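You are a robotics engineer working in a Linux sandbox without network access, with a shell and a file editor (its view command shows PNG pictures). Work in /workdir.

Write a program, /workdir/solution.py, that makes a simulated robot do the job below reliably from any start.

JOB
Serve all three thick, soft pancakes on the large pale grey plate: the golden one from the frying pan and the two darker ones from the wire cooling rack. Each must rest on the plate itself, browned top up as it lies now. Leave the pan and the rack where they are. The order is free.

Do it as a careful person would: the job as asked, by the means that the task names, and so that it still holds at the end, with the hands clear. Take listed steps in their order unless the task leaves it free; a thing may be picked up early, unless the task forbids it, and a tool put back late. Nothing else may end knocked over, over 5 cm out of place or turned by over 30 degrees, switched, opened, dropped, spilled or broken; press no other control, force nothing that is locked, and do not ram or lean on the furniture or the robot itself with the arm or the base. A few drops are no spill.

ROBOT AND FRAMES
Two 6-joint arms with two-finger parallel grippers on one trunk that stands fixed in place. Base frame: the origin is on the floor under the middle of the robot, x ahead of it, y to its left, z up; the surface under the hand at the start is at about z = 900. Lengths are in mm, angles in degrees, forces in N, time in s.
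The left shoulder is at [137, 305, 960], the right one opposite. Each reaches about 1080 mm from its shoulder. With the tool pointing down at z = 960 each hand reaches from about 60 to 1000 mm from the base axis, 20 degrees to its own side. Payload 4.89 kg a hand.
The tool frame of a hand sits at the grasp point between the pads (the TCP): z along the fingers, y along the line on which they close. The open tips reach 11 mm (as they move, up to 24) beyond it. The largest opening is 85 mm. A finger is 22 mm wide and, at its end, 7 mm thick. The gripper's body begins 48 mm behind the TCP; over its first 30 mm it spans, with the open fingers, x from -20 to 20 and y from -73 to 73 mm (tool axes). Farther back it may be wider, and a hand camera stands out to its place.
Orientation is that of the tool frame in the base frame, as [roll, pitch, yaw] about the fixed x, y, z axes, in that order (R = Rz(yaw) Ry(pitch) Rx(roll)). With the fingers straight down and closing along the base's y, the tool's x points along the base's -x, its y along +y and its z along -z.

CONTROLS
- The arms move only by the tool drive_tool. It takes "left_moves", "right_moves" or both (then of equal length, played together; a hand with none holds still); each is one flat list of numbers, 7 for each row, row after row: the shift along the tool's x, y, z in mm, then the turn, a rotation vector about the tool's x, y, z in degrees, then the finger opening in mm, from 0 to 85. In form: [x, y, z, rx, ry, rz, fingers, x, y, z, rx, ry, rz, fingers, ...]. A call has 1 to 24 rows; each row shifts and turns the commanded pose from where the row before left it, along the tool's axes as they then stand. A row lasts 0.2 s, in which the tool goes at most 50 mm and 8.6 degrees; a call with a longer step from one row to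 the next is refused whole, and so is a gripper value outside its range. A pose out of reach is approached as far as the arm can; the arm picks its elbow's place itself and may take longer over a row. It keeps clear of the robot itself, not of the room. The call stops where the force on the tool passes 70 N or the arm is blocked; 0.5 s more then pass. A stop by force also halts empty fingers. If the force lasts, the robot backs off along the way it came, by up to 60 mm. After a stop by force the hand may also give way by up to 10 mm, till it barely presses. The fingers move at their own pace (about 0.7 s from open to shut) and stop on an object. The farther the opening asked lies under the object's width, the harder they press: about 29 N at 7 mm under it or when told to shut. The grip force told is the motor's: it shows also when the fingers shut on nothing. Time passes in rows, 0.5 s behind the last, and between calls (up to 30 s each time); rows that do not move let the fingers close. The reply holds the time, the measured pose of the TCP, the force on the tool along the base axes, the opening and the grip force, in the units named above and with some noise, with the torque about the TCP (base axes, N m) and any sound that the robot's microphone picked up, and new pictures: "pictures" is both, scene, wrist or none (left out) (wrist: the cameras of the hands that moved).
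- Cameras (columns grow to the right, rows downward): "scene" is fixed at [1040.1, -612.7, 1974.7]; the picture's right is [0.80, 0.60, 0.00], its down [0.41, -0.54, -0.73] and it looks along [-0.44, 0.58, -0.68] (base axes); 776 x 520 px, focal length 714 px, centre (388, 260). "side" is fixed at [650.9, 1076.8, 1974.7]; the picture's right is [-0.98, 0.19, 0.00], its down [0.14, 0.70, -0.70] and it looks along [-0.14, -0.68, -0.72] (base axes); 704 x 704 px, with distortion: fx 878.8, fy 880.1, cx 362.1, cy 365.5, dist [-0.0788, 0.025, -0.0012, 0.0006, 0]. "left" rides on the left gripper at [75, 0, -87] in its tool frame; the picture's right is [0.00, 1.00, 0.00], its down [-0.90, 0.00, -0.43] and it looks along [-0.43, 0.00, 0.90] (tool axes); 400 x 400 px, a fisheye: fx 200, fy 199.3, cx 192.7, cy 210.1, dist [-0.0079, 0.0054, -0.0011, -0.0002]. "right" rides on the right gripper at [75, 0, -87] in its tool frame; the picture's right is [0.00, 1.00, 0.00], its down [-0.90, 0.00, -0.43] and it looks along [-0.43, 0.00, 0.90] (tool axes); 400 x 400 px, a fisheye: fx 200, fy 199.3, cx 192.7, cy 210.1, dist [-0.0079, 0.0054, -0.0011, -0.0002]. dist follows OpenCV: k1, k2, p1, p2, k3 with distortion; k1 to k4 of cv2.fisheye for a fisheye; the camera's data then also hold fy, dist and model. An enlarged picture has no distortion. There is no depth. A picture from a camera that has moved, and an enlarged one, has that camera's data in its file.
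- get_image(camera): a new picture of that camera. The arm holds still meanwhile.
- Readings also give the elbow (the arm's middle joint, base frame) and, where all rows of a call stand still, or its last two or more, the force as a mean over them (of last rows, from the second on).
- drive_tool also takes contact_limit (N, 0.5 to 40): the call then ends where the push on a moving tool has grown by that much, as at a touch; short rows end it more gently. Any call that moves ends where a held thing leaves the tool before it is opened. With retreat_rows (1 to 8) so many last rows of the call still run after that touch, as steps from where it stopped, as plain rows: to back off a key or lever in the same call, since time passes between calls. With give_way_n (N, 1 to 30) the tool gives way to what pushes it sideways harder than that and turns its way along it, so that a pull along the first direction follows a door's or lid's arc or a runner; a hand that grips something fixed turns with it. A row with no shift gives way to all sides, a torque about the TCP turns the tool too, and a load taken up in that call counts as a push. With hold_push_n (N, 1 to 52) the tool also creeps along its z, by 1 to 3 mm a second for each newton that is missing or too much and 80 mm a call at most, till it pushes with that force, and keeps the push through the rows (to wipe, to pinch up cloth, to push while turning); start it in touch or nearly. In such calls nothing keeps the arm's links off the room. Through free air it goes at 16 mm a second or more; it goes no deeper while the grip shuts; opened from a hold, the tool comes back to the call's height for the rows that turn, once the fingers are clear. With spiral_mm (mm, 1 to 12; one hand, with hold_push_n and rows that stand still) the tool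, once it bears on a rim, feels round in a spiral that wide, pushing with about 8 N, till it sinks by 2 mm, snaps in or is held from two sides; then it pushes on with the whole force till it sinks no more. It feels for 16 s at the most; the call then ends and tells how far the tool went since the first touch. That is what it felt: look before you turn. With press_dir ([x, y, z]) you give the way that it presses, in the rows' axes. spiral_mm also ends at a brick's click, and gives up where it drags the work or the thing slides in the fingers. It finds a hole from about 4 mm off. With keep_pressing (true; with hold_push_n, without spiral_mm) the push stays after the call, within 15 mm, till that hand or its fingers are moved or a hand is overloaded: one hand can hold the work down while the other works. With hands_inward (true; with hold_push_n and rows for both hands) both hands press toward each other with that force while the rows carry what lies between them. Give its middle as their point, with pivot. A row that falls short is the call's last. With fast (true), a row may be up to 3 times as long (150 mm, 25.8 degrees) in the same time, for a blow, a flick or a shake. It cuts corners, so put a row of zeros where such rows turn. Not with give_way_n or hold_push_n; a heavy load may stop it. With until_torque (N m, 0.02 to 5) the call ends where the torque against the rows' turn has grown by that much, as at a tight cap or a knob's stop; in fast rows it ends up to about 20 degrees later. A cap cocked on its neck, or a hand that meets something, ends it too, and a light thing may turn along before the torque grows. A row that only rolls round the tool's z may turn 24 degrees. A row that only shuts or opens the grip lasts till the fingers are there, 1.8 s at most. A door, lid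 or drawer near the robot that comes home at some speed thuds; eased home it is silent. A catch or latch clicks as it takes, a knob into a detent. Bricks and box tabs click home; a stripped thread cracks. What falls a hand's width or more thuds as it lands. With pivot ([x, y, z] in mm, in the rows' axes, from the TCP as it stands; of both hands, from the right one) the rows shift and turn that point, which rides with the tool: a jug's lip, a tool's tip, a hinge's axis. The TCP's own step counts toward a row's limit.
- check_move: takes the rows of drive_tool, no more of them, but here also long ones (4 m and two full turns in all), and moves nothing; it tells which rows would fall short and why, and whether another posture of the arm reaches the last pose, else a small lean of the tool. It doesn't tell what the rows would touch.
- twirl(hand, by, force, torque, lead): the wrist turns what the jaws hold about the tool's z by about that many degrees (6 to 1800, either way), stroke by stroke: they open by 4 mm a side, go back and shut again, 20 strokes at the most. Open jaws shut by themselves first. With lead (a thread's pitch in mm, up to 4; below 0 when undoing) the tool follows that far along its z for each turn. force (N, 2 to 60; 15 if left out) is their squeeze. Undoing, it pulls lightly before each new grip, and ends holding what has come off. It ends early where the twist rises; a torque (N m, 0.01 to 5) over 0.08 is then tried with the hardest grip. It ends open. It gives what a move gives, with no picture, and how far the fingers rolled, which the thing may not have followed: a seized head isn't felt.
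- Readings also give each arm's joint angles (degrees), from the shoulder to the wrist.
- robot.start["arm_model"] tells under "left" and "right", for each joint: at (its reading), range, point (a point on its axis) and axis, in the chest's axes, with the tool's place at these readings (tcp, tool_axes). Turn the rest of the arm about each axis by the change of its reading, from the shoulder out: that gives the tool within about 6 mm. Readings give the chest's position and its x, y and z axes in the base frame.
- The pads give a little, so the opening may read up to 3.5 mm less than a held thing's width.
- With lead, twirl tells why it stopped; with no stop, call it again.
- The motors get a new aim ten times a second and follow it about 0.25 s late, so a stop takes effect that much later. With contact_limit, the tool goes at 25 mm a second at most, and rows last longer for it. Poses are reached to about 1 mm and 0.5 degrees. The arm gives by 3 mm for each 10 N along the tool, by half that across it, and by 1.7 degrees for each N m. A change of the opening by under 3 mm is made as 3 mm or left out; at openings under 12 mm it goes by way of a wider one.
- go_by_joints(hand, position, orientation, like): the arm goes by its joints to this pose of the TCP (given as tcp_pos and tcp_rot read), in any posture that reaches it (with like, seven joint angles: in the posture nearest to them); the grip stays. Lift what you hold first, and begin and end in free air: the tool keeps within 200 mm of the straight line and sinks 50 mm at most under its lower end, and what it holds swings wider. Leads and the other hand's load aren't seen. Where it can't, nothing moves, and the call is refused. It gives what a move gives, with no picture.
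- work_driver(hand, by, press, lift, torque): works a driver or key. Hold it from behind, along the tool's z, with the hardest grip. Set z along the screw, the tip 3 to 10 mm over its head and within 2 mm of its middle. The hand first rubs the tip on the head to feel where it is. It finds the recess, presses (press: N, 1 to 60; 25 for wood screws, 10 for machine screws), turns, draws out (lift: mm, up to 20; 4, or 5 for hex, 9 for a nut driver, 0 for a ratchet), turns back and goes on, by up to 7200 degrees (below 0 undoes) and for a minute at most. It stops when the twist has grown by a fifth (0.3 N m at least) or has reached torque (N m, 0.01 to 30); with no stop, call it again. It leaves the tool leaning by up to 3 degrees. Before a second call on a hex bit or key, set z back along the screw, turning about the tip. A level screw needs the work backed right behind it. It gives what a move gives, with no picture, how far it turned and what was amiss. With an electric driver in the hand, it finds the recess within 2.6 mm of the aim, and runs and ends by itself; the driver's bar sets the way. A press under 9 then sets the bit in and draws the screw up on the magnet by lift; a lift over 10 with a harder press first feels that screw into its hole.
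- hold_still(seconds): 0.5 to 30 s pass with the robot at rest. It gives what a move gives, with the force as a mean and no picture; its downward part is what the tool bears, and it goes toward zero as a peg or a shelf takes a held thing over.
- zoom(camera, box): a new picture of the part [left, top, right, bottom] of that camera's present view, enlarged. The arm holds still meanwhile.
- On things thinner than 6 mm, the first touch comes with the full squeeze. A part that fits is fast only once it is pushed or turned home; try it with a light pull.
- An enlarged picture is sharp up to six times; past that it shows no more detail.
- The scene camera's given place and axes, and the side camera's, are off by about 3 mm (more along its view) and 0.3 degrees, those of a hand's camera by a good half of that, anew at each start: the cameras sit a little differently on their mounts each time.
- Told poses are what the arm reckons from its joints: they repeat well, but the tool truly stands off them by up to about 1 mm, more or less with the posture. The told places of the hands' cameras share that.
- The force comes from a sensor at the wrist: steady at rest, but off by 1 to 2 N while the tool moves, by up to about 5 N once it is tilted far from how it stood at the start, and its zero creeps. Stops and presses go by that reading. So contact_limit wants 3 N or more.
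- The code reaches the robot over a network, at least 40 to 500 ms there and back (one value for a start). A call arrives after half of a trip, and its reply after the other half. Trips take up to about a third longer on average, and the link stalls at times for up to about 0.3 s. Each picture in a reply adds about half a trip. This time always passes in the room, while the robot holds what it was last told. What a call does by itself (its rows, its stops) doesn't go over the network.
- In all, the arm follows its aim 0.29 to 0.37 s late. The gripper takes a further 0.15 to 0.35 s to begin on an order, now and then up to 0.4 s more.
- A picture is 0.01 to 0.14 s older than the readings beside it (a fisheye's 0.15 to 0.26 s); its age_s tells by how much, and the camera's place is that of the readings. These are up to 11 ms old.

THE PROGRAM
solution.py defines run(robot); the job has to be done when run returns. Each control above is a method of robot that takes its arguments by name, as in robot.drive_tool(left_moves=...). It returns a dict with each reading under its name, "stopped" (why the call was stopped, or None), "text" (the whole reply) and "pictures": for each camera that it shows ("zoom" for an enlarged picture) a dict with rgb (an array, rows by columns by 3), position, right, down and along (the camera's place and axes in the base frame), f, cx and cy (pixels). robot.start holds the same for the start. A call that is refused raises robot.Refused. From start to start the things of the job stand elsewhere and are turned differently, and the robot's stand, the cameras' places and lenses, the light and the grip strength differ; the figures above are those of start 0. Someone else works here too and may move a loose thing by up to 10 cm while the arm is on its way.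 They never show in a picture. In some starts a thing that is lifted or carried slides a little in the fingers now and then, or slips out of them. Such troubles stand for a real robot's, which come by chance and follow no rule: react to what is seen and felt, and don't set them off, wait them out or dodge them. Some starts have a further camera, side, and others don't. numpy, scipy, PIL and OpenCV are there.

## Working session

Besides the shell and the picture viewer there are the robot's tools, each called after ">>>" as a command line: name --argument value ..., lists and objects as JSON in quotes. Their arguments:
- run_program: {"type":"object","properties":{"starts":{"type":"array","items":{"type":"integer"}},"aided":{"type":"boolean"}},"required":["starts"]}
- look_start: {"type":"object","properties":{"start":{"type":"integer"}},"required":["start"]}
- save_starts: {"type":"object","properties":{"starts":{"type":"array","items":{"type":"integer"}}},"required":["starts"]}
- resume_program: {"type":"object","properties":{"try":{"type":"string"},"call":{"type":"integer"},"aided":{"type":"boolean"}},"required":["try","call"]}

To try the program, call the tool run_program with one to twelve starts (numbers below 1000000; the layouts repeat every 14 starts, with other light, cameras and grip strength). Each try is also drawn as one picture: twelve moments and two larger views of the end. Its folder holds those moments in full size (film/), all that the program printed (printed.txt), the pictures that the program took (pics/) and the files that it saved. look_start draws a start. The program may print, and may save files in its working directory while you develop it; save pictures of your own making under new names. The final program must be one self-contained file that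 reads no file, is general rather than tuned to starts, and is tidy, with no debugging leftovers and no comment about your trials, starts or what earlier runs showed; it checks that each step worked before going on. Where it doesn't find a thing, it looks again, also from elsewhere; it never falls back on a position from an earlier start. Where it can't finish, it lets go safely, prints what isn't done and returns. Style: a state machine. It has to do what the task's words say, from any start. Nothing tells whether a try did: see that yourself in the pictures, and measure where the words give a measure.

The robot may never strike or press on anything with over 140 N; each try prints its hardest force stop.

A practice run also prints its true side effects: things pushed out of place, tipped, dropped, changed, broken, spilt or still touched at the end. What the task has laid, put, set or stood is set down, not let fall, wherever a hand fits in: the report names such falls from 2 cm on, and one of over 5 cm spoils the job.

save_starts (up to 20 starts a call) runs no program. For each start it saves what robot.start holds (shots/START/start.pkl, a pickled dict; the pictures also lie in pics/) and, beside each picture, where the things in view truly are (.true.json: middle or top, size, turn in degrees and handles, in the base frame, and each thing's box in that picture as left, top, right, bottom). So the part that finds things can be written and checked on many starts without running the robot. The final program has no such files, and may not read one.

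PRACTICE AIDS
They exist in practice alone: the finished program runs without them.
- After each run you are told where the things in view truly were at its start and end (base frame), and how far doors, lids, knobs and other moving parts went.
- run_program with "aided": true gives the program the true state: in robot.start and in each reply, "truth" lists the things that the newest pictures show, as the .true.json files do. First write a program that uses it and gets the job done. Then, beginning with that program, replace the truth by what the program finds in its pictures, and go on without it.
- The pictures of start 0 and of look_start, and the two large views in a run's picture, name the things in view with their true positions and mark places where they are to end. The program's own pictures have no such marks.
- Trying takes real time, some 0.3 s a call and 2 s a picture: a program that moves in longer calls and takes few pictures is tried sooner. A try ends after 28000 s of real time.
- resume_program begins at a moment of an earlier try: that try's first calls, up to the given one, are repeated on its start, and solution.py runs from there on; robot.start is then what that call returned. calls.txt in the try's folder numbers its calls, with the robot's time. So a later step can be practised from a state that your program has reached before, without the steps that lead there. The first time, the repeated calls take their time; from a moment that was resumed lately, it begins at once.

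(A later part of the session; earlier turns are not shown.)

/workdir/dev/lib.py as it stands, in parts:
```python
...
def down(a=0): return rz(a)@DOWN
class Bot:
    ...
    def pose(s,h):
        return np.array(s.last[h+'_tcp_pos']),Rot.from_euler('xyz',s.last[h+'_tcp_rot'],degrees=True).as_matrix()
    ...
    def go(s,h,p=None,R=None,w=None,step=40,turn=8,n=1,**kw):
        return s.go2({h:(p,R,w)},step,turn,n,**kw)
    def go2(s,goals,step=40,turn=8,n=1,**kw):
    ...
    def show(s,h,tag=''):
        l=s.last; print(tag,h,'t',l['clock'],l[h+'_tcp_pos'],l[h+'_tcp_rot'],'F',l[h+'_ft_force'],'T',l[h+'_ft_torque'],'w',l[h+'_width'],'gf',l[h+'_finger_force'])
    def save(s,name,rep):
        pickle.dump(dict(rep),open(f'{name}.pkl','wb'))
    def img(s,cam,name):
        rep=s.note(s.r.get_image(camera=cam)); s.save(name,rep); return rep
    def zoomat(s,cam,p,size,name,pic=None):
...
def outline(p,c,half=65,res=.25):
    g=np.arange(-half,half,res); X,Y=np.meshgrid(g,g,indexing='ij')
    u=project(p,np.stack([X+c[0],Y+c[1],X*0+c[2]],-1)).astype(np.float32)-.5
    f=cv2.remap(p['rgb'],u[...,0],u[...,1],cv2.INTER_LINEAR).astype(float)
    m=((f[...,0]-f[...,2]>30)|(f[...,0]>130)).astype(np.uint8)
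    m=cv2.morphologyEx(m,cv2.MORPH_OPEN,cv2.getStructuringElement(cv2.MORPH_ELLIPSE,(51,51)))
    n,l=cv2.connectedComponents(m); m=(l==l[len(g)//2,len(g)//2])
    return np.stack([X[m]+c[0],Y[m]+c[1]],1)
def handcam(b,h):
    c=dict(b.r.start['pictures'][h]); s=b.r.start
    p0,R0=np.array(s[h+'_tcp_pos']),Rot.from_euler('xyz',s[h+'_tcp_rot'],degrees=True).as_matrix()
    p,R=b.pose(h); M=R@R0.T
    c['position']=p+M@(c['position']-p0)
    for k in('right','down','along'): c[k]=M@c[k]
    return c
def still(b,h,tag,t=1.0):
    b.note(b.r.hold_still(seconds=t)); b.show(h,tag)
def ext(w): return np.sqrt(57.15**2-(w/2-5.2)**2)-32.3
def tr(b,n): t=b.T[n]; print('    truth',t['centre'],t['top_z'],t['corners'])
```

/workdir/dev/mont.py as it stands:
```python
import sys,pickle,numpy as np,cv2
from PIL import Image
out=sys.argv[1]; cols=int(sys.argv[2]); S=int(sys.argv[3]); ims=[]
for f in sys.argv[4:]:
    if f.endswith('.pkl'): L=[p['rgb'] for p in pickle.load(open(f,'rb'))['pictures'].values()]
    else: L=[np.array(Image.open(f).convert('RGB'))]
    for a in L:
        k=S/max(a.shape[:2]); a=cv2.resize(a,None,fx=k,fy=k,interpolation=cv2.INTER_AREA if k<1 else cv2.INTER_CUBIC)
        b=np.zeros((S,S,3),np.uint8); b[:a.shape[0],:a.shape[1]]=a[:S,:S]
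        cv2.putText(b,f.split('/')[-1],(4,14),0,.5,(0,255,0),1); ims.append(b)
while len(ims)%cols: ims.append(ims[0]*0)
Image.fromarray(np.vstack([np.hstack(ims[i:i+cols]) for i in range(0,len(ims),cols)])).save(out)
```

>>> resume_program --try "003_start0" --call 33 --aided true

```text
start 0: the program ran to its end; ended at 114 s after 40 calls; force stops 0; side effects: none; picture: runs/004_start0/film.png
truly, at the start (base frame, mm): large dark pancake middle [431.0, -9.0, 931.0]; serving plate middle [428.0, 381.0, 912.0], turned 102.0 degrees; golden pancake middle [799.0, 409.0, 960.0]; small dark pancake middle [430.0, -131.0, 929.0]; cooling rack middle [430.0, -70.0, 908.0], turned 0.0 degrees; back right knob middle [627.0, 495.0, 916.0], turned to 0.0 degrees (shut 0.0, open 160.0); back left knob middle [627.0, 575.0, 916.0], turned to 0.0 degrees (shut 0.0, open 160.0); front right knob middle [627.0, 415.0, 916.0], turned to 0.0 degrees (shut 0.0, open 160.0); front left knob middle [627.0, 655.0, 916.0], turned to 0.0 degrees (shut 0.0, open 160.0); oven temperature dial middle [287.0, 365.0, 806.0], turned to 0.0 degrees (shut 0.0, open 260.0); bamboo board middle [712.0, -110.0, 909.0], turned -90.0 degrees
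truly, at the end (base frame, mm): large dark pancake middle [433.0, -8.0, 931.0]; serving plate middle [428.0, 381.0, 912.0], turned 102.0 degrees; golden pancake middle [799.0, 409.0, 960.0]; small dark pancake middle [430.0, -131.0, 929.0]; cooling rack middle [430.0, -70.0, 908.0], turned 0.0 degrees; bamboo board middle [712.0, -110.0, 909.0], turned -90.0 degrees; fork middle [700.0, -152.0, 929.0], turned -2.0 degrees; butter pat middle [633.0, -281.0, 932.0]; back right knob middle [627.0, 495.0, 916.0], turned to 0.0 degrees (shut 0.0, open 160.0); back left knob middle [627.0, 575.0, 916.0], turned to 0.0 degrees (shut 0.0, open 160.0); front right knob middle [627.0, 415.0, 916.0], turned to 0.0 degrees (shut 0.0, open 160.0); butter dish middle [635.0, -295.0, 928.0], turned -90.0 degrees; spoon middle [700.0, -195.0, 927.0], turned 1.0 degrees; butter pat middle [638.0, -310.0, 932.0]; front left knob middle [627.0, 655.0, 916.0], turned to 0.0 degrees (shut 0.0, open 160.0); oven temperature dial middle [287.0, 365.0, 806.0], turned to 0.0 degrees (shut 0.0, open 260.0)
truly, parts that move: back right knob turns from 0 (shut) to 160 (open) degrees: 0 at the start, 0 to 0 on the way, 0 at the end; back left knob turns from 0 (shut) to 160 (open) degrees: 0 at the start, 0 to 0 on the way, 0 at the end; front right knob turns from 0 (shut) to 160 (open) degrees: 0 at the start, 0 to 0 on the way, 0 at the end; front left knob turns from 0 (shut) to 160 (open) degrees: 0 at the start, 0 to 0 on the way, 0 at the end; oven temperature dial turns from 0 (shut) to 260 (open) degrees: 0 at the start, 0 to 0 on the way, 0 at the end; top kitchen unit drawer slides from 0 (shut) to 475 (open) mm: 0 at the start, 0 to 0 on the way, 0 at the end
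w82 right t 85.8 [432.8, -10.1, 930.6] [-179.8, -0.1, 140.0] F [0.2, -0.5, 1.0] T [0.04, 0.06, 0.0] w 82.5 gf 0.5
w79 right t 87.5 [432.7, -9.9, 932.7] [-179.8, -0.1, 140.0] F [0.4, 0.0, 0.1] T [-0.02, 0.09, 0.0] w 78.8 gf 0.1
w76 right t 89.2 [432.8, -9.8, 933.6] [-179.8, -0.1, 140.0] F [0.5, -0.4, 0.1] T [0.04, 0.09, -0.01] w 76.0 gf 0.8
w73 right t 90.9 [432.7, -10.1, 935.1] [-179.8, -0.1, 140.0] F [0.6, -0.2, 0.0] T [0.02, 0.1, -0.02] w 73.2 gf 0.9
w70 right t 92.3 [432.7, -10.1, 935.3] [-179.7, -0.1, 140.0] F [0.5, -0.3, 0.4] T [0.03, 0.09, -0.01] w 69.6 gf 1.7
w67 right t 93.8 [432.8, -10.0, 936.8] [179.9, 0.0, 140.0] F [0.5, 0.2, -0.2] T [-0.03, 0.1, -0.01] w 67.2 gf 1.5
w64 right t 95.2 [432.8, -10.1, 936.9] [-180.0, 0.0, 140.0] F [0.7, 0.2, 0.2] T [-0.04, 0.12, -0.03] w 64.0 gf 2.5
shut right t 96.5 [432.8, -10.1, 936.9] [-180.0, 0.0, 140.0] F [0.7, 0.1, 0.3] T [-0.02, 0.12, -0.02] w 64.0 gf 1.8
up right t 97.9 [432.3, -10.2, 951.9] [179.9, 0.0, 140.0] F [0.4, -0.5, -1.0] T [0.08, 0.06, -0.03] w 63.6 gf 1.2
    truth [432.0, -9.0, 943.0] 965.0 [[475.0, -7.0, 935.0], [422.0, 34.0, 934.0], [385.0, -4.0, 949.0], [438.0, -54.0, 933.0]]
hold right t 101.1 [432.4, -10.2, 951.8] [179.9, 0.0, 140.0] F [0.4, -0.1, -1.0] T [0.03, 0.06, -0.03] w 63.6 gf 1.3
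    truth [432.0, -9.0, 940.0] 964.0 [[475.0, -7.0, 933.0], [423.0, 34.0, 931.0], [385.0, -4.0, 946.0], [437.0, -54.0, 930.0]]
hold right t 104.3 [432.3, -10.2, 951.8] [179.9, 0.0, 140.0] F [0.5, -0.5, -1.0] T [0.08, 0.07, -0.03] w 63.6 gf 1.2
    truth [432.0, -9.0, 940.0] 964.0 [[475.0, -7.0, 933.0], [423.0, 34.0, 931.0], [385.0, -4.0, 945.0], [437.0, -54.0, 930.0]]
hold right t 107.6 [432.4, -10.2, 951.8] [179.9, 0.0, 140.0] F [0.3, -0.5, -1.0] T [0.08, 0.03, -0.02] w 63.6 gf 1.2
    truth [432.0, -9.0, 940.0] 964.0 [[475.0, -7.0, 933.0], [423.0, 34.0, 930.0], [385.0, -4.0, 945.0], [437.0, -54.0, 930.0]]
    truth [432.0, -9.0, 940.0] 964.0 [[475.0, -7.0, 933.0], [423.0, 34.0, 930.0], [385.0, -4.0, 945.0], [437.0, -54.0, 930.0]]
down right t 109.6 [432.5, -10.3, 938.2] [179.9, 0.0, 140.0] F [0.4, 0.0, 1.2] T [-0.01, 0.08, 0.0] w 64.0 gf 2.1
open right t 111.3 [432.5, -9.9, 936.6] [-180.0, 0.0, 140.0] F [0.4, -0.4, 0.5] T [0.06, 0.05, 0.0] w 84.8 gf 0.1
    truth [433.0, -8.0, 931.0] 951.0 [[475.0, -7.0, 922.0], [432.0, 34.0, 925.0], [386.0, -5.0, 939.0], [438.0, -54.0, 922.0]]
    truth [433.0, -8.0, 931.0] 951.0 [[475.0, -7.0, 922.0], [432.0, 34.0, 925.0], [386.0, -5.0, 939.0], [438.0, -54.0, 922.0]]
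```

```bash
cd /workdir; R=$(ls -d runs/*|tail -1); cat $R/printed.txt; python dev/mont.py dev/m.png 4 450 $R/{sceneUp,handUp,sceneEnd,handEnd}70.pkl $R/{sceneUp,handUp,sceneEnd,handEnd}64.pkl
```

```text
w82 right t 55.3 [430.8, -10.3, 932.4] [-179.9, -0.1, 140.0] F [0.2, 0.3, 0.4] T [-0.05, 0.07, 0.0] w 82.5 gf 0.3
w79 right t 57.0 [430.7, -10.4, 933.5] [-179.9, -0.1, 140.0] F [0.5, 0.1, 0.3] T [-0.01, 0.09, -0.01] w 78.8 gf 0.5
w76 right t 58.7 [430.7, -10.3, 934.7] [-179.9, -0.1, 140.0] F [1.0, 0.1, 0.2] T [-0.02, 0.16, -0.01] w 76.0 gf 0.8
w73 right t 60.4 [430.7, -10.2, 935.6] [-179.8, -0.1, 140.0] F [0.6, 0.1, 0.2] T [-0.01, 0.1, -0.01] w 73.2 gf 1.1
w70 right t 61.9 [430.7, -10.2, 935.9] [-179.8, -0.1, 140.0] F [0.8, -0.1, 0.5] T [0.0, 0.13, -0.02] w 69.6 gf 2.0
shut right t 63.1 [430.7, -10.2, 935.8] [-179.8, -0.1, 140.0] F [0.9, -0.1, 0.5] T [0.01, 0.14, -0.01] w 69.6 gf 1.4
up right t 64.6 [430.9, -10.1, 951.4] [-179.9, -0.1, 140.0] F [0.1, -0.1, -0.3] T [0.03, 0.02, -0.02] w 69.6 gf 0.9
    truth [432.0, -9.0, 942.0] 964.0 [[474.0, -7.0, 934.0], [422.0, 34.0, 933.0], [385.0, -5.0, 949.0], [437.0, -55.0, 932.0]]
hold right t 67.8 [431.0, -10.0, 951.3] [-179.8, -0.1, 140.0] F [-0.1, -0.1, -0.8] T [0.03, 0.0, -0.02] w 69.6 gf 0.4
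    truth [432.0, -9.0, 940.0] 963.0 [[474.0, -7.0, 931.0], [422.0, 34.0, 931.0], [385.0, -4.0, 946.0], [437.0, -55.0, 929.0]]
hold right t 71.0 [431.0, -10.0, 951.3] [-179.8, -0.1, 140.0] F [0.1, -0.1, -0.6] T [0.03, 0.02, -0.01] w 69.6 gf 0.8
    truth [432.0, -9.0, 939.0] 963.0 [[474.0, -7.0, 931.0], [422.0, 34.0, 930.0], [385.0, -4.0, 945.0], [437.0, -55.0, 929.0]]
hold right t 74.2 [431.0, -10.0, 951.3] [-179.8, -0.1, 140.0] F [0.1, -0.2, -0.5] T [0.04, 0.03, -0.02] w 69.6 gf 0.8
    truth [432.0, -9.0, 939.0] 963.0 [[474.0, -7.0, 931.0], [422.0, 34.0, 930.0], [385.0, -4.0, 945.0], [436.0, -55.0, 928.0]]
    truth [432.0, -9.0, 939.0] 963.0 [[474.0, -7.0, 931.0], [422.0, 34.0, 930.0], [385.0, -4.0, 945.0], [436.0, -55.0, 928.0]]
down right t 76.3 [431.4, -9.9, 937.0] [-179.9, 0.0, 140.0] F [0.0, -0.2, 1.2] T [0.03, 0.02, 0.01] w 69.6 gf 1.6
open right t 77.8 [431.2, -9.8, 936.1] [-179.8, -0.1, 140.0] F [0.1, -0.5, -0.1] T [0.09, 0.01, 0.01] w 85.3 gf 0.1
    truth [432.0, -9.0, 931.0] 950.0 [[474.0, -19.0, 926.0], [432.0, 34.0, 925.0], [386.0, -5.0, 939.0], [425.0, -54.0, 922.0]]
    truth [432.0, -9.0, 931.0] 950.0 [[474.0, -19.0, 926.0], [432.0, 34.0, 925.0], [386.0, -5.0, 939.0], [425.0, -54.0, 922.0]]
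again right t 84.1 [432.8, -10.1, 930.5] [-179.8, -0.1, 140.0] F [0.2, -0.3, 0.7] T [0.03, 0.04, 0.01] w 85.3 gf 0.0
w82 right t 85.8 [432.8, -10.1, 930.6] [-179.8, -0.1, 140.0] F [0.2, -0.5, 1.0] T [0.04, 0.06, 0.0] w 82.5 gf 0.5
w79 right t 87.5 [432.7, -9.9, 932.7] [-179.8, -0.1, 140.0] F [0.4, 0.0, 0.1] T [-0.02, 0.09, 0.0] w 78.8 gf 0.1
w76 right t 89.2 [432.8, -9.8, 933.6] [-179.8, -0.1, 140.0] F [0.5, -0.4, 0.1] T [0.04, 0.09, -0.01] w 76.0 gf 0.8
w73 right t 90.9 [432.7, -10.1, 935.1] [-179.8, -0.1, 140.0] F [0.6, -0.2, 0.0] T [0.02, 0.1, -0.02] w 73.2 gf 0.9
w70 right t 92.3 [432.7, -10.1, 935.3] [-179.7, -0.1, 140.0] F [0.5, -0.3, 0.4] T [0.03, 0.09, -0.01] w 69.6 gf 1.7
w67 right t 93.8 [432.8, -10.0, 936.8] [179.9, 0.0, 140.0] F [0.5, 0.2, -0.2] T [-0.03, 0.1, -0.01] w 67.2 gf 1.5
w64 right t 95.2 [432.8, -10.1, 936.9] [-180.0, 0.0, 140.0] F [0.7, 0.2, 0.2] T [-0.04, 0.12, -0.03] w 64.0 gf 2.5
shut right t 96.5 [432.8, -10.1, 936.9] [-180.0, 0.0, 140.0] F [0.7, 0.1, 0.3] T [-0.02, 0.12, -0.02] w 64.0 gf 1.8
up right t 97.9 [432.3, -10.2, 951.9] [179.9, 0.0, 140.0] F [0.4, -0.5, -1.0] T [0.08, 0.06, -0.03] w 63.6 gf 1.2
    truth [432.0, -9.0, 943.0] 965.0 [[475.0, -7.0, 935.0], [422.0, 34.0, 934.0], [385.0, -4.0, 949.0], [438.0, -54.0, 933.0]]
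hold right t 101.1 [432.4, -10.2, 951.8] [179.9, 0.0, 140.0] F [0.4, -0.1, -1.0] T [0.03, 0.06, -0.03] w 63.6 gf 1.3
    truth [432.0, -9.0, 940.0] 964.0 [[475.0, -7.0, 933.0], [423.0, 34.0, 931.0], [385.0, -4.0, 946.0], [437.0, -54.0, 930.0]]
hold right t 104.3 [432.3, -10.2, 951.8] [179.9, 0.0, 140.0] F [0.5, -0.5, -1.0] T [0.08, 0.07, -0.03] w 63.6 gf 1.2
    truth [432.0, -9.0, 940.0] 964.0 [[475.0, -7.0, 933.0], [423.0, 34.0, 931.0], [385.0, -4.0, 945.0], [437.0, -54.0, 930.0]]
hold right t 107.6 [432.4, -10.2, 951.8] [179.9, 0.0, 140.0] F [0.3, -0.5, -1.0] T [0.08, 0.03, -0.02] w 63.6 gf 1.2
    truth [432.0, -9.0, 940.0] 964.0 [[475.0, -7.0, 933.0], [423.0, 34.0, 930.0], [385.0, -4.0, 945.0], [437.0, -54.0, 930.0]]
    truth [432.0, -9.0, 940.0] 964.0 [[475.0, -7.0, 933.0], [423.0, 34.0, 930.0], [385.0, -4.0, 945.0], [437.0, -54.0, 930.0]]
down right t 109.6 [432.5, -10.3, 938.2] [179.9, 0.0, 140.0] F [0.4, 0.0, 1.2] T [-0.01, 0.08, 0.0] w 64.0 gf 2.1
open right t 111.3 [432.5, -9.9, 936.6] [-180.0, 0.0, 140.0] F [0.4, -0.4, 0.5] T [0.06, 0.05, 0.0] w 84.8 gf 0.1
    truth [433.0, -8.0, 931.0] 951.0 [[475.0, -7.0, 922.0], [432.0, 34.0, 925.0], [386.0, -5.0, 939.0], [438.0, -54.0, 922.0]]
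    truth [433.0, -8.0, 931.0] 951.0 [[475.0, -7.0, 922.0], [432.0, 34.0, 925.0], [386.0, -5.0, 939.0], [438.0, -54.0, 922.0]]
```

View /workdir/dev/m.png

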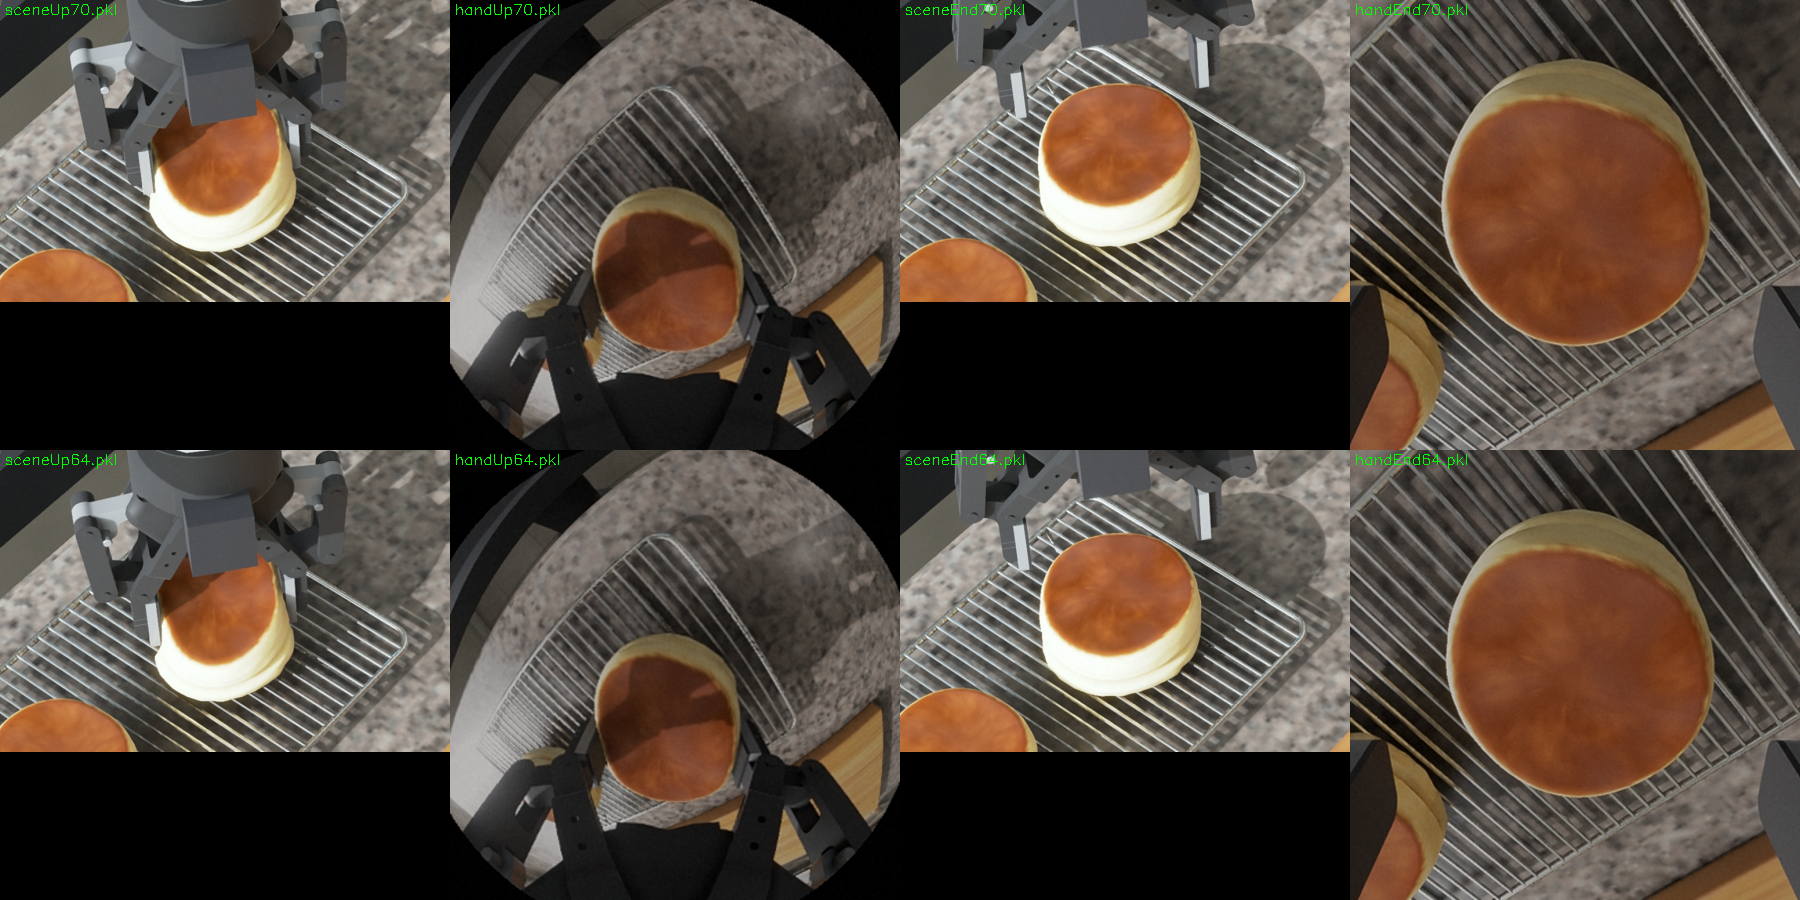

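```bash
cd /workdir; cat > dev/e3.py <<'E'
def run(robot):
    b=Bot(robot)
    h='right'; n='large dark pancake'
    b.cams=b.img('scene','s0')['pictures']
    c=np.array(b.T[n]['centre']); c[2]=940
    m=b.pose(h)[0][:2]+[.6,-.3]
    for W in (64,55,46):
        for w in range(76,W-1,-9):
            b.go(h,[*m,918+ext(w)],w=w); b.show(h,f'w{w}')
        still(b,h,'shut',.5); tr(b,n)
        z=918+ext(W)
        b.go(h,[*m,z+30],step=8); b.show(h,'up'); tr(b,n)
        b.go(h,[m[0]+40,m[1],z+30],step=20); b.show(h,'swing'); tr(b,n)
        b.go(h,[*m,z+30],step=40); b.show(h,'swing'); tr(b,n)
        for i in range(1): still(b,h,'hold',4); tr(b,n)
        b.zoomat('scene',c+[0,0,20],160,f'sceneUp{W}'); b.img(h,f'handUp{W}')
        b.go(h,[*m,z+3],step=8); b.show(h,'down')
        b.go(h,w=85); b.show(h,'open')
        rep=b.go(h,[*m,1000],step=15,pictures='wrist'); tr(b,n)
        b.zoomat('scene',c,160,f'sceneEnd{W}'); b.zoomat(h,c,130,f'handEnd{W}',rep['pictures'][h])
        m=np.array(b.T[n]['centre'][:2])+[0,-.7]
        if W>46: b.go(h,[*m,965]); b.go(h,[*m,931],step=8); b.show(h,'again')
E
cat dev/lib.py dev/e3.py > solution.py
```

```text
(no output)
```

>>> resume_program --try "003_start0" --call 33 --aided true

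```text
start 0: the program ran to its end; ended at 123 s after 50 calls; force stops 0; side effects: none; picture: runs/005_start0/film.png
truly, at the start (base frame, mm): large dark pancake middle [431.0, -9.0, 931.0]; serving plate middle [428.0, 381.0, 912.0], turned 102.0 degrees; golden pancake middle [799.0, 409.0, 960.0]; small dark pancake middle [430.0, -131.0, 929.0]; cooling rack middle [430.0, -70.0, 908.0], turned 0.0 degrees; back right knob middle [627.0, 495.0, 916.0], turned to 0.0 degrees (shut 0.0, open 160.0); back left knob middle [627.0, 575.0, 916.0], turned to 0.0 degrees (shut 0.0, open 160.0); front right knob middle [627.0, 415.0, 916.0], turned to 0.0 degrees (shut 0.0, open 160.0); front left knob middle [627.0, 655.0, 916.0], turned to 0.0 degrees (shut 0.0, open 160.0); oven temperature dial middle [287.0, 365.0, 806.0], turned to 0.0 degrees (shut 0.0, open 260.0); bamboo board middle [712.0, -110.0, 909.0], turned -90.0 degrees
truly, at the end (base frame, mm): large dark pancake middle [433.0, -7.0, 932.0]; serving plate middle [428.0, 381.0, 912.0], turned 102.0 degrees; golden pancake middle [799.0, 409.0, 960.0]; small dark pancake middle [430.0, -131.0, 929.0]; cooling rack middle [430.0, -70.0, 908.0], turned 0.0 degrees; bamboo board middle [712.0, -110.0, 909.0], turned -90.0 degrees; fork middle [700.0, -152.0, 929.0], turned -2.0 degrees; back right knob middle [627.0, 495.0, 916.0], turned to 0.0 degrees (shut 0.0, open 160.0); butter pat middle [633.0, -281.0, 932.0]; back left knob middle [627.0, 575.0, 916.0], turned to 0.0 degrees (shut 0.0, open 160.0); front right knob middle [627.0, 415.0, 916.0], turned to 0.0 degrees (shut 0.0, open 160.0); butter dish middle [635.0, -295.0, 928.0], turned -90.0 degrees; spoon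 middle [700.0, -195.0, 927.0], turned 1.0 degrees; butter pat middle [638.0, -310.0, 932.0]; front left knob middle [627.0, 655.0, 916.0], turned to 0.0 degrees (shut 0.0, open 160.0); oven temperature dial middle [287.0, 365.0, 806.0], turned to 0.0 degrees (shut 0.0, open 260.0)
truly, parts that move: back right knob turns from 0 (shut) to 160 (open) degrees: 0 at the start, 0 to 0 on the way, 0 at the end; back left knob turns from 0 (shut) to 160 (open) degrees: 0 at the start, 0 to 0 on the way, 0 at the end; front right knob turns from 0 (shut) to 160 (open) degrees: 0 at the start, 0 to 0 on the way, 0 at the end; front left knob turns from 0 (shut) to 160 (open) degrees: 0 at the start, 0 to 0 on the way, 0 at the end; oven temperature dial turns from 0 (shut) to 260 (open) degrees: 0 at the start, 0 to 0 on the way, 0 at the end
t 93.0 [432.7, -9.4, 942.8] [-179.8, -0.1, 140.0] F [0.4, -0.1, 1.0] T [0.01, 0.07, 0.0] w 58.0 gf 1.8
open right t 94.7 [432.5, -9.5, 941.9] [-179.8, -0.1, 140.0] F [0.5, -0.2, 0.7] T [0.03, 0.07, 0.0] w 84.8 gf 0.0
    truth [433.0, -8.0, 931.0] 951.0 [[475.0, -17.0, 926.0], [432.0, 35.0, 925.0], [386.0, -5.0, 939.0], [438.0, -54.0, 922.0]]
again right t 100.2 [433.8, -8.5, 931.7] [-179.8, -0.1, 140.0] F [1.1, 0.2, 0.3] T [-0.02, 0.16, 0.0] w 84.8 gf 0.1
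w76 right t 101.8 [433.9, -8.3, 933.7] [-179.8, -0.1, 140.0] F [0.8, -0.2, 0.3] T [0.02, 0.13, 0.0] w 76.0 gf 0.7
w67 right t 103.5 [433.5, -8.5, 936.6] [-179.8, -0.1, 140.0] F [0.2, -0.1, 0.6] T [0.01, 0.03, -0.01] w 66.8 gf 1.7
w58 right t 105.2 [433.7, -8.4, 938.9] [-179.8, -0.1, 140.0] F [0.5, -0.4, 0.6] T [0.05, 0.09, -0.01] w 57.5 gf 2.5
w49 right t 106.9 [433.7, -8.5, 941.0] [-179.8, -0.1, 140.0] F [0.7, -0.1, 0.8] T [0.02, 0.11, -0.02] w 48.9 gf 3.0
shut right t 108.1 [433.7, -8.5, 941.0] [-179.8, -0.1, 140.0] F [0.5, -0.2, 0.8] T [0.03, 0.08, -0.02] w 48.9 gf 2.7
    truth [433.0, -7.0, 932.0] 952.0 [[476.0, -18.0, 926.0], [422.0, 35.0, 923.0], [386.0, -4.0, 939.0], [446.0, -52.0, 938.0]]
up right t 109.8 [433.8, -8.5, 970.7] [-179.8, -0.1, 140.0] F [0.2, 0.0, -0.7] T [0.02, 0.03, -0.01] w 48.4 gf 2.2
    truth [433.0, -7.0, 958.0] 980.0 [[476.0, -17.0, 952.0], [423.0, 36.0, 949.0], [386.0, -3.0, 964.0], [447.0, -52.0, 963.0]]
swing right t 111.0 [473.5, -8.6, 970.9] [-179.7, -0.1, 140.0] F [0.0, 0.4, -0.1] T [-0.05, 0.0, 0.0] w 48.4 gf 2.4
    truth [473.0, -7.0, 956.0] 980.0 [[516.0, -17.0, 950.0], [463.0, 36.0, 947.0], [426.0, -3.0, 962.0], [477.0, -52.0, 947.0]]
swing right t 112.1 [434.1, -8.9, 970.8] [-179.9, 0.1, 140.1] F [0.1, -0.9, -1.1] T [0.14, 0.02, 0.01] w 48.4 gf 2.4
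    truth [433.0, -8.0, 955.0] 979.0 [[476.0, -17.0, 949.0], [424.0, 35.0, 946.0], [386.0, -3.0, 961.0], [437.0, -52.0, 946.0]]
hold right t 116.8 [434.2, -9.2, 970.8] [-179.9, 0.0, 140.1] F [0.4, -0.6, -0.8] T [0.09, 0.06, -0.01] w 48.4 gf 2.1
    truth [433.0, -8.0, 954.0] 979.0 [[476.0, -17.0, 947.0], [425.0, 35.0, 945.0], [387.0, -3.0, 959.0], [437.0, -53.0, 945.0]]
down right t 119.1 [433.7, -8.5, 944.4] [-179.9, 0.0, 140.1] F [0.7, 0.1, 1.6] T [-0.01, 0.1, 0.01] w 48.9 gf 3.4
open right t 120.7 [433.7, -8.5, 944.2] [-179.9, 0.0, 140.1] F [0.7, 0.2, 0.5] T [-0.02, 0.1, 0.01] w 85.3 gf 0.1
    truth [433.0, -7.0, 932.0] 951.0 [[476.0, -5.0, 922.0], [423.0, 36.0, 922.0], [387.0, -8.0, 927.0], [438.0, -53.0, 922.0]]
```

```bash
cd /workdir; R=$(ls -d runs/*|tail -1); head -34 $R/printed.txt; python dev/mont.py dev/m.png 4 400 $R/{sceneUp,handUp,sceneEnd,handEnd}64.pkl $R/{sceneUp,handUp,sceneEnd,handEnd}55.pkl $R/{sceneUp,handUp,sceneEnd,handEnd}46.pkl
```

```text
w76 right t 54.8 [430.6, -10.3, 932.9] [-179.9, -0.1, 140.0] F [0.1, 0.3, 1.1] T [-0.05, 0.03, -0.01] w 76.9 gf 1.2
w67 right t 56.5 [430.7, -10.2, 936.1] [-179.9, -0.1, 140.0] F [0.2, 0.1, 0.4] T [-0.01, 0.06, -0.02] w 67.2 gf 1.8
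shut right t 57.6 [430.7, -10.2, 936.1] [-179.9, -0.1, 140.0] F [0.4, 0.2, 0.6] T [-0.03, 0.08, -0.01] w 67.2 gf 2.1
    truth [431.0, -9.0, 931.0] 951.0 [[474.0, -9.0, 922.0], [421.0, 33.0, 922.0], [385.0, -5.0, 939.0], [437.0, -55.0, 922.0]]
up right t 59.3 [430.7, -10.3, 966.3] [-179.9, -0.1, 140.0] F [1.1, 0.1, -0.6] T [0.0, 0.15, -0.03] w 67.2 gf 1.2
    truth [431.0, -10.0, 957.0] 979.0 [[474.0, -8.0, 948.0], [421.0, 33.0, 948.0], [385.0, -5.0, 963.0], [437.0, -55.0, 946.0]]
swing right t 60.5 [470.7, -10.0, 966.5] [-179.8, -0.1, 140.1] F [0.1, -0.2, -0.8] T [0.04, 0.02, 0.0] w 67.2 gf 0.7
    truth [472.0, -9.0, 955.0] 978.0 [[514.0, -7.0, 947.0], [462.0, 34.0, 946.0], [425.0, -5.0, 962.0], [477.0, -55.0, 945.0]]
swing right t 61.6 [431.1, -10.2, 966.4] [-180.0, 0.0, 140.0] F [0.4, -0.3, -0.9] T [0.05, 0.06, 0.0] w 67.2 gf 1.9
    truth [432.0, -10.0, 954.0] 978.0 [[474.0, -8.0, 946.0], [422.0, 33.0, 945.0], [385.0, -5.0, 960.0], [437.0, -55.0, 944.0]]
hold right t 66.3 [431.4, -10.3, 966.4] [-179.9, -0.1, 140.0] F [0.6, -0.2, -1.1] T [0.05, 0.11, -0.01] w 67.2 gf 0.9
    truth [432.0, -10.0, 954.0] 977.0 [[475.0, -7.0, 946.0], [423.0, 33.0, 945.0], [386.0, -5.0, 959.0], [437.0, -55.0, 944.0]]
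down right t 68.6 [431.2, -9.7, 940.2] [-179.9, -0.1, 140.0] F [0.3, -0.3, 0.5] T [0.03, 0.07, 0.0] w 67.2 gf 1.5
open right t 70.2 [431.2, -9.6, 939.6] [-179.9, -0.1, 140.0] F [0.4, -0.3, 0.2] T [0.05, 0.05, 0.01] w 85.3 gf 0.1
    truth [432.0, -9.0, 931.0] 951.0 [[474.0, -18.0, 926.0], [432.0, 34.0, 925.0], [386.0, -5.0, 939.0], [425.0, -54.0, 922.0]]
again right t 75.7 [432.5, -9.8, 931.8] [-179.9, -0.1, 140.0] F [0.2, -0.1, 0.4] T [0.03, 0.04, -0.01] w 85.3 gf 0.1
w76 right t 77.4 [432.8, -9.8, 933.2] [-179.8, -0.1, 140.0] F [0.7, -0.5, 0.4] T [0.07, 0.12, 0.0] w 76.4 gf 1.0
w67 right t 79.1 [432.6, -9.7, 936.4] [-179.8, -0.1, 140.0] F [0.5, -0.8, -0.1] T [0.11, 0.09, -0.01] w 67.2 gf 1.6
w58 right t 80.9 [432.6, -9.8, 938.3] [-179.8, -0.1, 140.0] F [0.9, -0.5, 0.3] T [0.05, 0.15, -0.01] w 58.0 gf 2.9
shut right t 82.2 [432.6, -9.7, 938.3] [-179.8, -0.1, 140.0] F [0.9, -0.4, 0.1] T [0.04, 0.14, -0.01] w 58.0 gf 2.3
    truth [432.0, -9.0, 932.0] 951.0 [[475.0, -19.0, 926.0], [421.0, 34.0, 922.0], [385.0, -5.0, 939.0], [439.0, -54.0, 922.0]]
up right t 83.8 [432.3, -10.2, 968.6] [-179.8, -0.1, 140.0] F [0.2, -0.1, -1.0] T [0.02, 0.04, -0.02] w 57.5 gf 1.9
    truth [432.0, -9.0, 957.0] 980.0 [[475.0, -19.0, 951.0], [422.0, 34.0, 948.0], [385.0, -4.0, 963.0], [437.0, -54.0, 947.0]]
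swing right t 85.0 [472.2, -10.0, 969.1] [-179.8, -0.1, 140.0] F [0.5, -0.1, -1.0] T [0.01, 0.07, 0.0] w 57.5 gf 1.5
    truth [472.0, -9.0, 956.0] 980.0 [[515.0, -18.0, 950.0], [462.0, 34.0, 947.0], [425.0, -4.0, 962.0], [477.0, -54.0, 947.0]]
swing right t 86.1 [432.4, -9.8, 968.9] [-179.9, 0.0, 140.0] F [0.8, 0.3, -0.7] T [-0.01, 0.13, -0.01] w 57.5 gf 1.6
    truth [432.0, -9.0, 955.0] 979.0 [[475.0, -18.0, 949.0], [422.0, 34.0, 946.0], [385.0, -4.0, 961.0], [437.0, -54.0, 945.0]]
hold right t 90.8 [432.5, -9.5, 969.1] [-179.8, -0.1, 140.0] F [0.5, 0.0, -0.9] T [0.02, 0.07, 0.0] w 57.5 gf 1.9
    truth [432.0, -8.0, 953.0] 978.0 [[474.0, -6.0, 946.0], [423.0, 35.0, 945.0], [385.0, -3.0, 959.0], [436.0, -53.0, 943.0]]
down right t 93.0 [432.7, -9.4, 942.8] [-179.8, -0.1, 140.0] F [0.4, -0.1, 1.0] T [0.01, 0.07, 0.0] w 58.0 gf 1.8
open right t 94.7 [432.5, -9.5, 941.9] [-179.8, -0.1, 140.0] F [0.5, -0.2, 0.7] T [0.03, 0.07, 0.0] w 84.8 gf 0.0
    truth [433.0, -8.0, 931.0] 951.0 [[475.0, -17.0, 926.0], [432.0, 35.0, 925.0], [386.0, -5.0, 939.0], [438.0, -54.0, 922.0]]
again right t 100.2 [433.8, -8.5, 931.7] [-179.8, -0.1, 140.0] F [1.1, 0.2, 0.3] T [-0.02, 0.16, 0.0] w 84.8 gf 0.1
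w76 right t 101.8 [433.9, -8.3, 933.7] [-179.8, -0.1, 140.0] F [0.8, -0.2, 0.3] T [0.02, 0.13, 0.0] w 76.0 gf 0.7
```

View /workdir/dev/m.png

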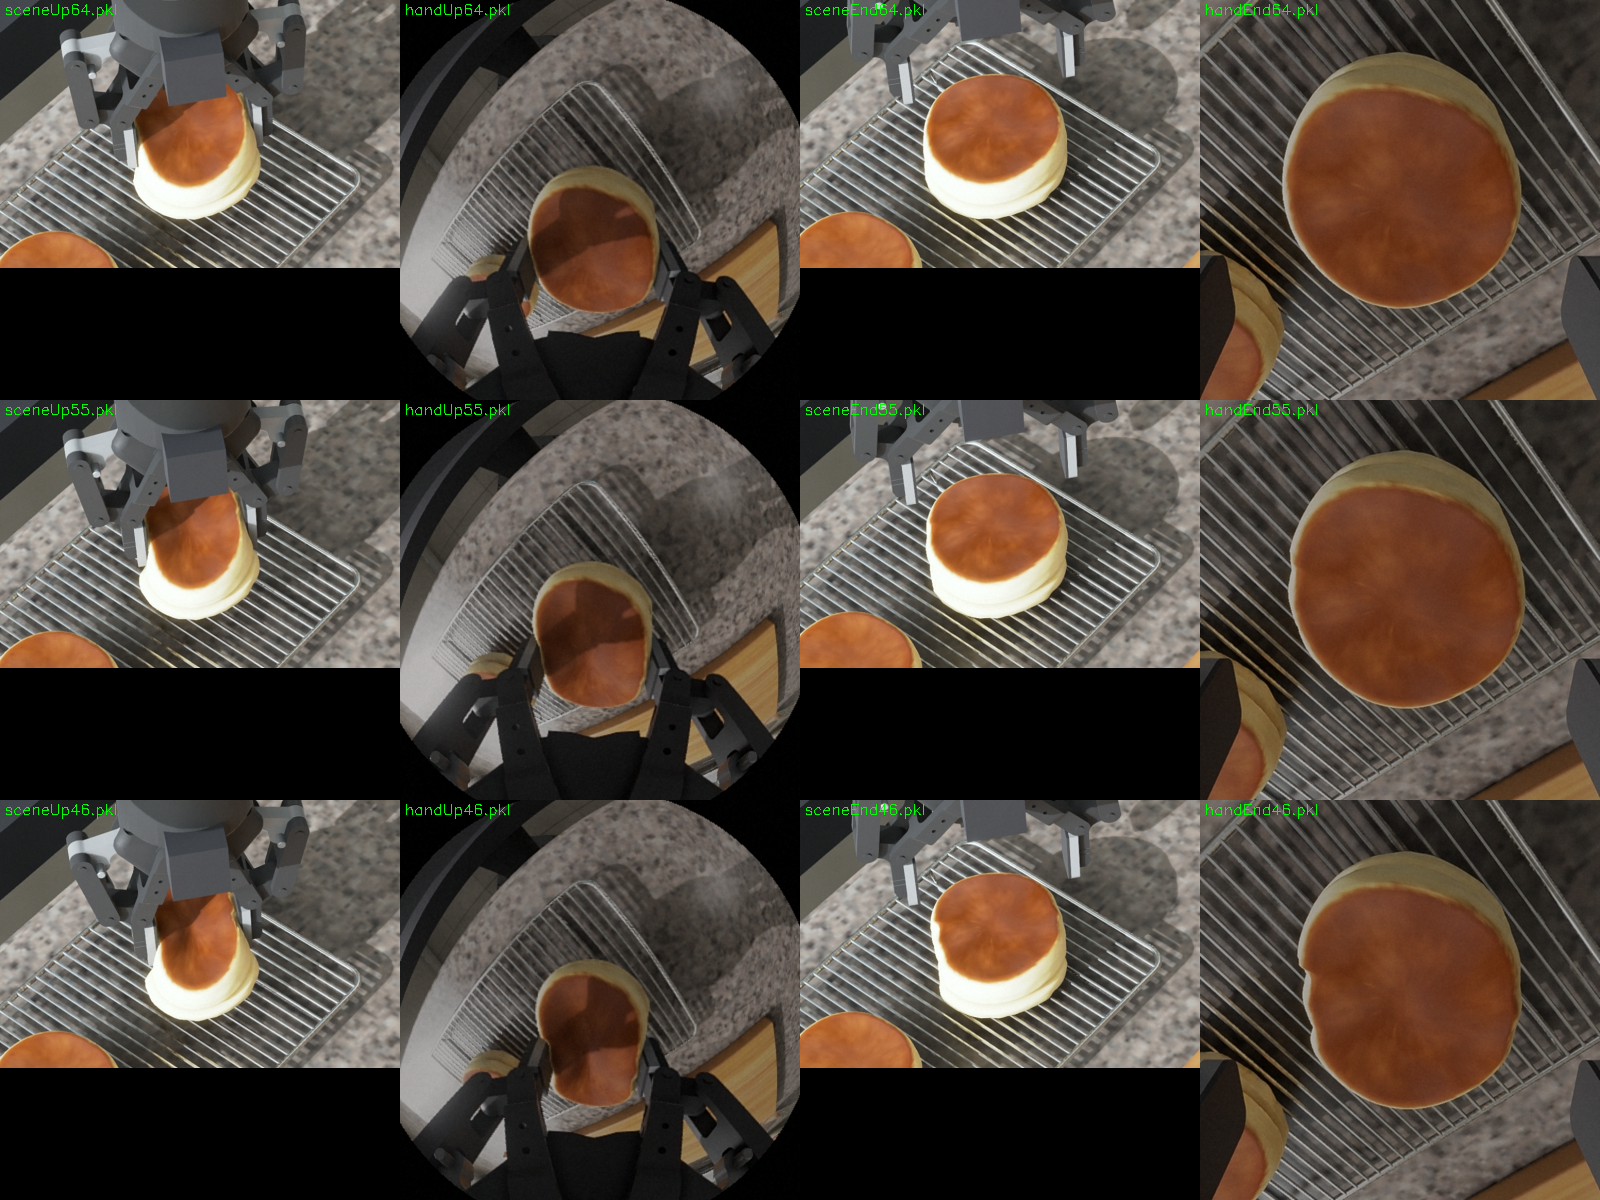

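```bash
cd /workdir; cat > dev/e4.py <<'E'
def run(robot):
    b=Bot(robot); b.cams=robot.start['pictures']
    h='left'; n='golden pancake'; c=np.array(b.T[n]['centre']); c[2]=962
    pl=np.array(b.T['serving plate']['centre'])
    b.go2({'right':([330,-420,1250],None,None),h:([pl[0]+30,pl[1],1040],down(0),85)},pictures='both'); b.save('plate',b.last)
    b.go(h,[pl[0],pl[1],950],w=0)
    for r in (0,55,70,80,90,100):
        b.go(h,[pl[0],pl[1]+r,942 if r<85 else 952])
        rep=b.go(h,[pl[0],pl[1]+r,922],step=2,contact_limit=3); b.show(h,f'probe {r}')
        if r==0: print(rep['text'])
        b.go(h,[pl[0],pl[1]+r,955])
    b.go(h,[pl[0],pl[1],1060],w=85)
    ang=-10; u=np.array([np.cos(np.radians(ang)),np.sin(np.radians(ang))]); v=np.array([-u[1],u[0]])
    mids=[]
    b.go(h,[c[0],c[1],1035],down(ang+90))
    for yaw in (ang+90,ang+45,ang,ang-45,ang-90):
        b.go(h,None,down(yaw),turn=23); print(b.last['left_joint angles'])
        rep=b.zoomat(h,c,150,f'z{yaw}',handcam(b,h))
        P=outline(rep['pictures']['zoom'],c)
        a=P@u; e=P@v
        print(yaw,'width',np.ptp(P@down(yaw)[:2,1]),'centroid',P.mean(0))
        if abs(yaw-ang)==90: mids.append(u*(a.min()+a.max())/2+v*e.mean())
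    m=np.mean(mids,0); print(mids,m)
    b.go(h,[*m,995]); b.show(h,'above')
    b.go(h,[*m,965],step=5); b.show(h,'around')
    b.go(h,[*m,948],step=2,contact_limit=3); b.show(h,'touch'); tr(b,n)
    b.zoomat('scene',c,200,'sceneDown'); b.img(h,'handDown')
E
cat dev/lib.py dev/e4.py > solution.py
```

```text
(no output)
```

>>> run_program --starts '[4]' --aided true

```text
start 4: the program ran to its end; ended at 51 s after 37 calls; force stops 0; side effects: pancake is still touched; picture: runs/006_start4/film.png
truly, at the start (base frame, mm): large dark pancake middle [531.0, -9.0, 931.0]; serving plate middle [555.0, 412.0, 912.0], turned 105.0 degrees; golden pancake middle [899.0, 409.0, 960.0]; small dark pancake middle [530.0, -131.0, 929.0]; cooling rack middle [530.0, -70.0, 908.0], turned 0.0 degrees
truly, at the end (base frame, mm): large dark pancake middle [531.0, -9.0, 931.0]; serving plate middle [555.0, 412.0, 912.0], turned 105.0 degrees; golden pancake middle [898.0, 409.0, 960.0]; small dark pancake middle [530.0, -131.0, 929.0]; frying pan middle [992.0, 393.0, 977.0], turned -4.0 degrees; right pan support middle [982.0, 397.0, 921.0], turned -90.0 degrees; front right knob middle [727.0, 415.0, 916.0], turned to 0.0 degrees (shut 0.0, open 160.0); back right knob middle [727.0, 495.0, 916.0], turned to 0.0 degrees (shut 0.0, open 160.0); medium burner cap middle [1096.0, 398.0, 923.0], turned -90.0 degrees; back left knob middle [727.0, 575.0, 916.0], turned to 0.0 degrees (shut 0.0, open 160.0); small burner cap middle [875.0, 668.0, 923.0], turned -90.0 degrees; left pan support middle [982.0, 676.0, 921.0], turned -90.0 degrees; front left knob middle [727.0, 655.0, 916.0], turned to 0.0 degrees (shut 0.0, open 160.0);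 medium burner cap middle [1095.0, 668.0, 923.0], turned -90.0 degrees; slotted turner middle [1040.0, 87.0, 924.0], turned 101.0 degrees; egg middle [1184.0, 143.0, 928.0], turned 105.0 degrees
truly, parts that move: front right knob turns from 0 (shut) to 160 (open) degrees: 0 at the start, 0 to 0 on the way, 0 at the end; back right knob turns from 0 (shut) to 160 (open) degrees: 0 at the start, 0 to 0 on the way, 0 at the end; back left knob turns from 0 (shut) to 160 (open) degrees: 0 at the start, 0 to 0 on the way, 0 at the end; front left knob turns from 0 (shut) to 160 (open) degrees: 0 at the start, 0 to 0 on the way, 0 at the end; oven temperature dial turns from 0 (shut) to 260 (open) degrees: 0 at the start, 0 to 0 on the way, 0 at the end; oven mode dial turns from 0 (shut) to 270 (open) degrees: 0 at the start, 0 to 0 on the way, 0 at the end; oven door turns from 0 (shut) to 88 (open) degrees: -0 at the start, -0 to -0 on the way, -0 at the end
.9] F [-0.3, 0.2, 0.9] T [-0.04, -0.05, 0.0] w 0.0 gf 21.3
STOPPED stopped in row 8 (left hand): the force on the tool changed by as much as was asked; the commanded pose now lies on the row's line, as far along as the tool got
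probe 70 left t 17.8 [555.2, 482.2, 930.0] [-180.0, -0.1, 179.9] F [0.0, -0.3, 0.5] T [0.04, -0.01, 0.0] w 0.0 gf 25.1
STOPPED stopped in row 8 (left hand): the force on the tool changed by as much as was asked; the commanded pose now lies on the row's line, as far along as the tool got
probe 80 left t 22.2 [554.7, 492.0, 930.3] [-180.0, -0.1, 179.9] F [-0.4, -0.3, 0.2] T [0.03, -0.06, 0.0] w 0.0 gf 25.2
STOPPED stopped in row 9 (left hand): the force on the tool changed by as much as was asked; the commanded pose now lies on the row's line, as far along as the tool got
probe 90 left t 26.7 [554.8, 502.0, 938.4] [-180.0, -0.1, 179.9] F [-0.1, -0.2, 0.5] T [0.02, 0.0, -0.01] w 0.0 gf 25.0
STOPPED stopped in row 6 (left hand): the force on the tool changed by as much as was asked; the commanded pose now lies on the row's line, as far along as the tool got
probe 100 left t 30.7 [555.2, 512.0, 944.0] [-180.0, -0.1, 179.9] F [-0.3, -0.4, 0.5] T [0.04, -0.04, -0.01] w 0.0 gf 24.9
[-8.5, 53.2, 0.0, 27.5, 80.9, 89.9, 71.5]
80 width 84.68986040100162 centroid [898.74456896 408.51974319]
[-8.5, 53.4, 0.0, 27.1, 80.6, 89.8, 26.3]
35 width 89.15140394573433 centroid [899.74346066 406.90598095]
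[-8.5, 53.1, 0.0, 27.8, 81.2, 89.9, -18.6]
-10 width 90.13604581841292 centroid [898.65861928 405.72346618]
[-8.5, 53.3, 0.0, 27.3, 80.9, 90.0, -63.5]
-55 width 89.99413738874534 centroid [896.749686   405.84955839]
[-8.5, 53.4, 0.0, 27.1, 80.6, 89.8, -108.7]
-100 width 85.2429519485454 centroid [894.99043114 405.87198072]
[array([896.31395128, 408.94832666]), array([892.7382667 , 406.26909808])] [894.52610899 407.60871237]
above left t 45.7 [894.4, 407.8, 996.0] [179.8, 0.2, 80.0] F [-0.5, -0.1, 0.9] T [0.01, -0.07, -0.02] w 85.3 gf 0.1
around left t 47.7 [894.6, 407.6, 966.2] [179.8, 0.1, 80.0] F [-0.8, -0.2, 0.6] T [0.02, -0.11, 0.0] w 85.3 gf 0.0
STOPPED stopped in row 9 (left hand): the force on the tool changed by as much as was asked; the commanded pose now lies on the row's line, as far along as the tool got
touch left t 50.1 [894.4, 408.4, 954.5] [179.9, 0.1, 80.0] F [0.0, -0.6, 3.1] T [0.04, 0.05, 0.0] w 85.3 gf 0.1
    truth [898.0, 409.0, 960.0] 977.0 [[928.0, 444.0, 955.0], [877.0, 445.0, 955.0], [864.0, 384.0, 963.0], [921.0, 367.0, 950.0]]
```

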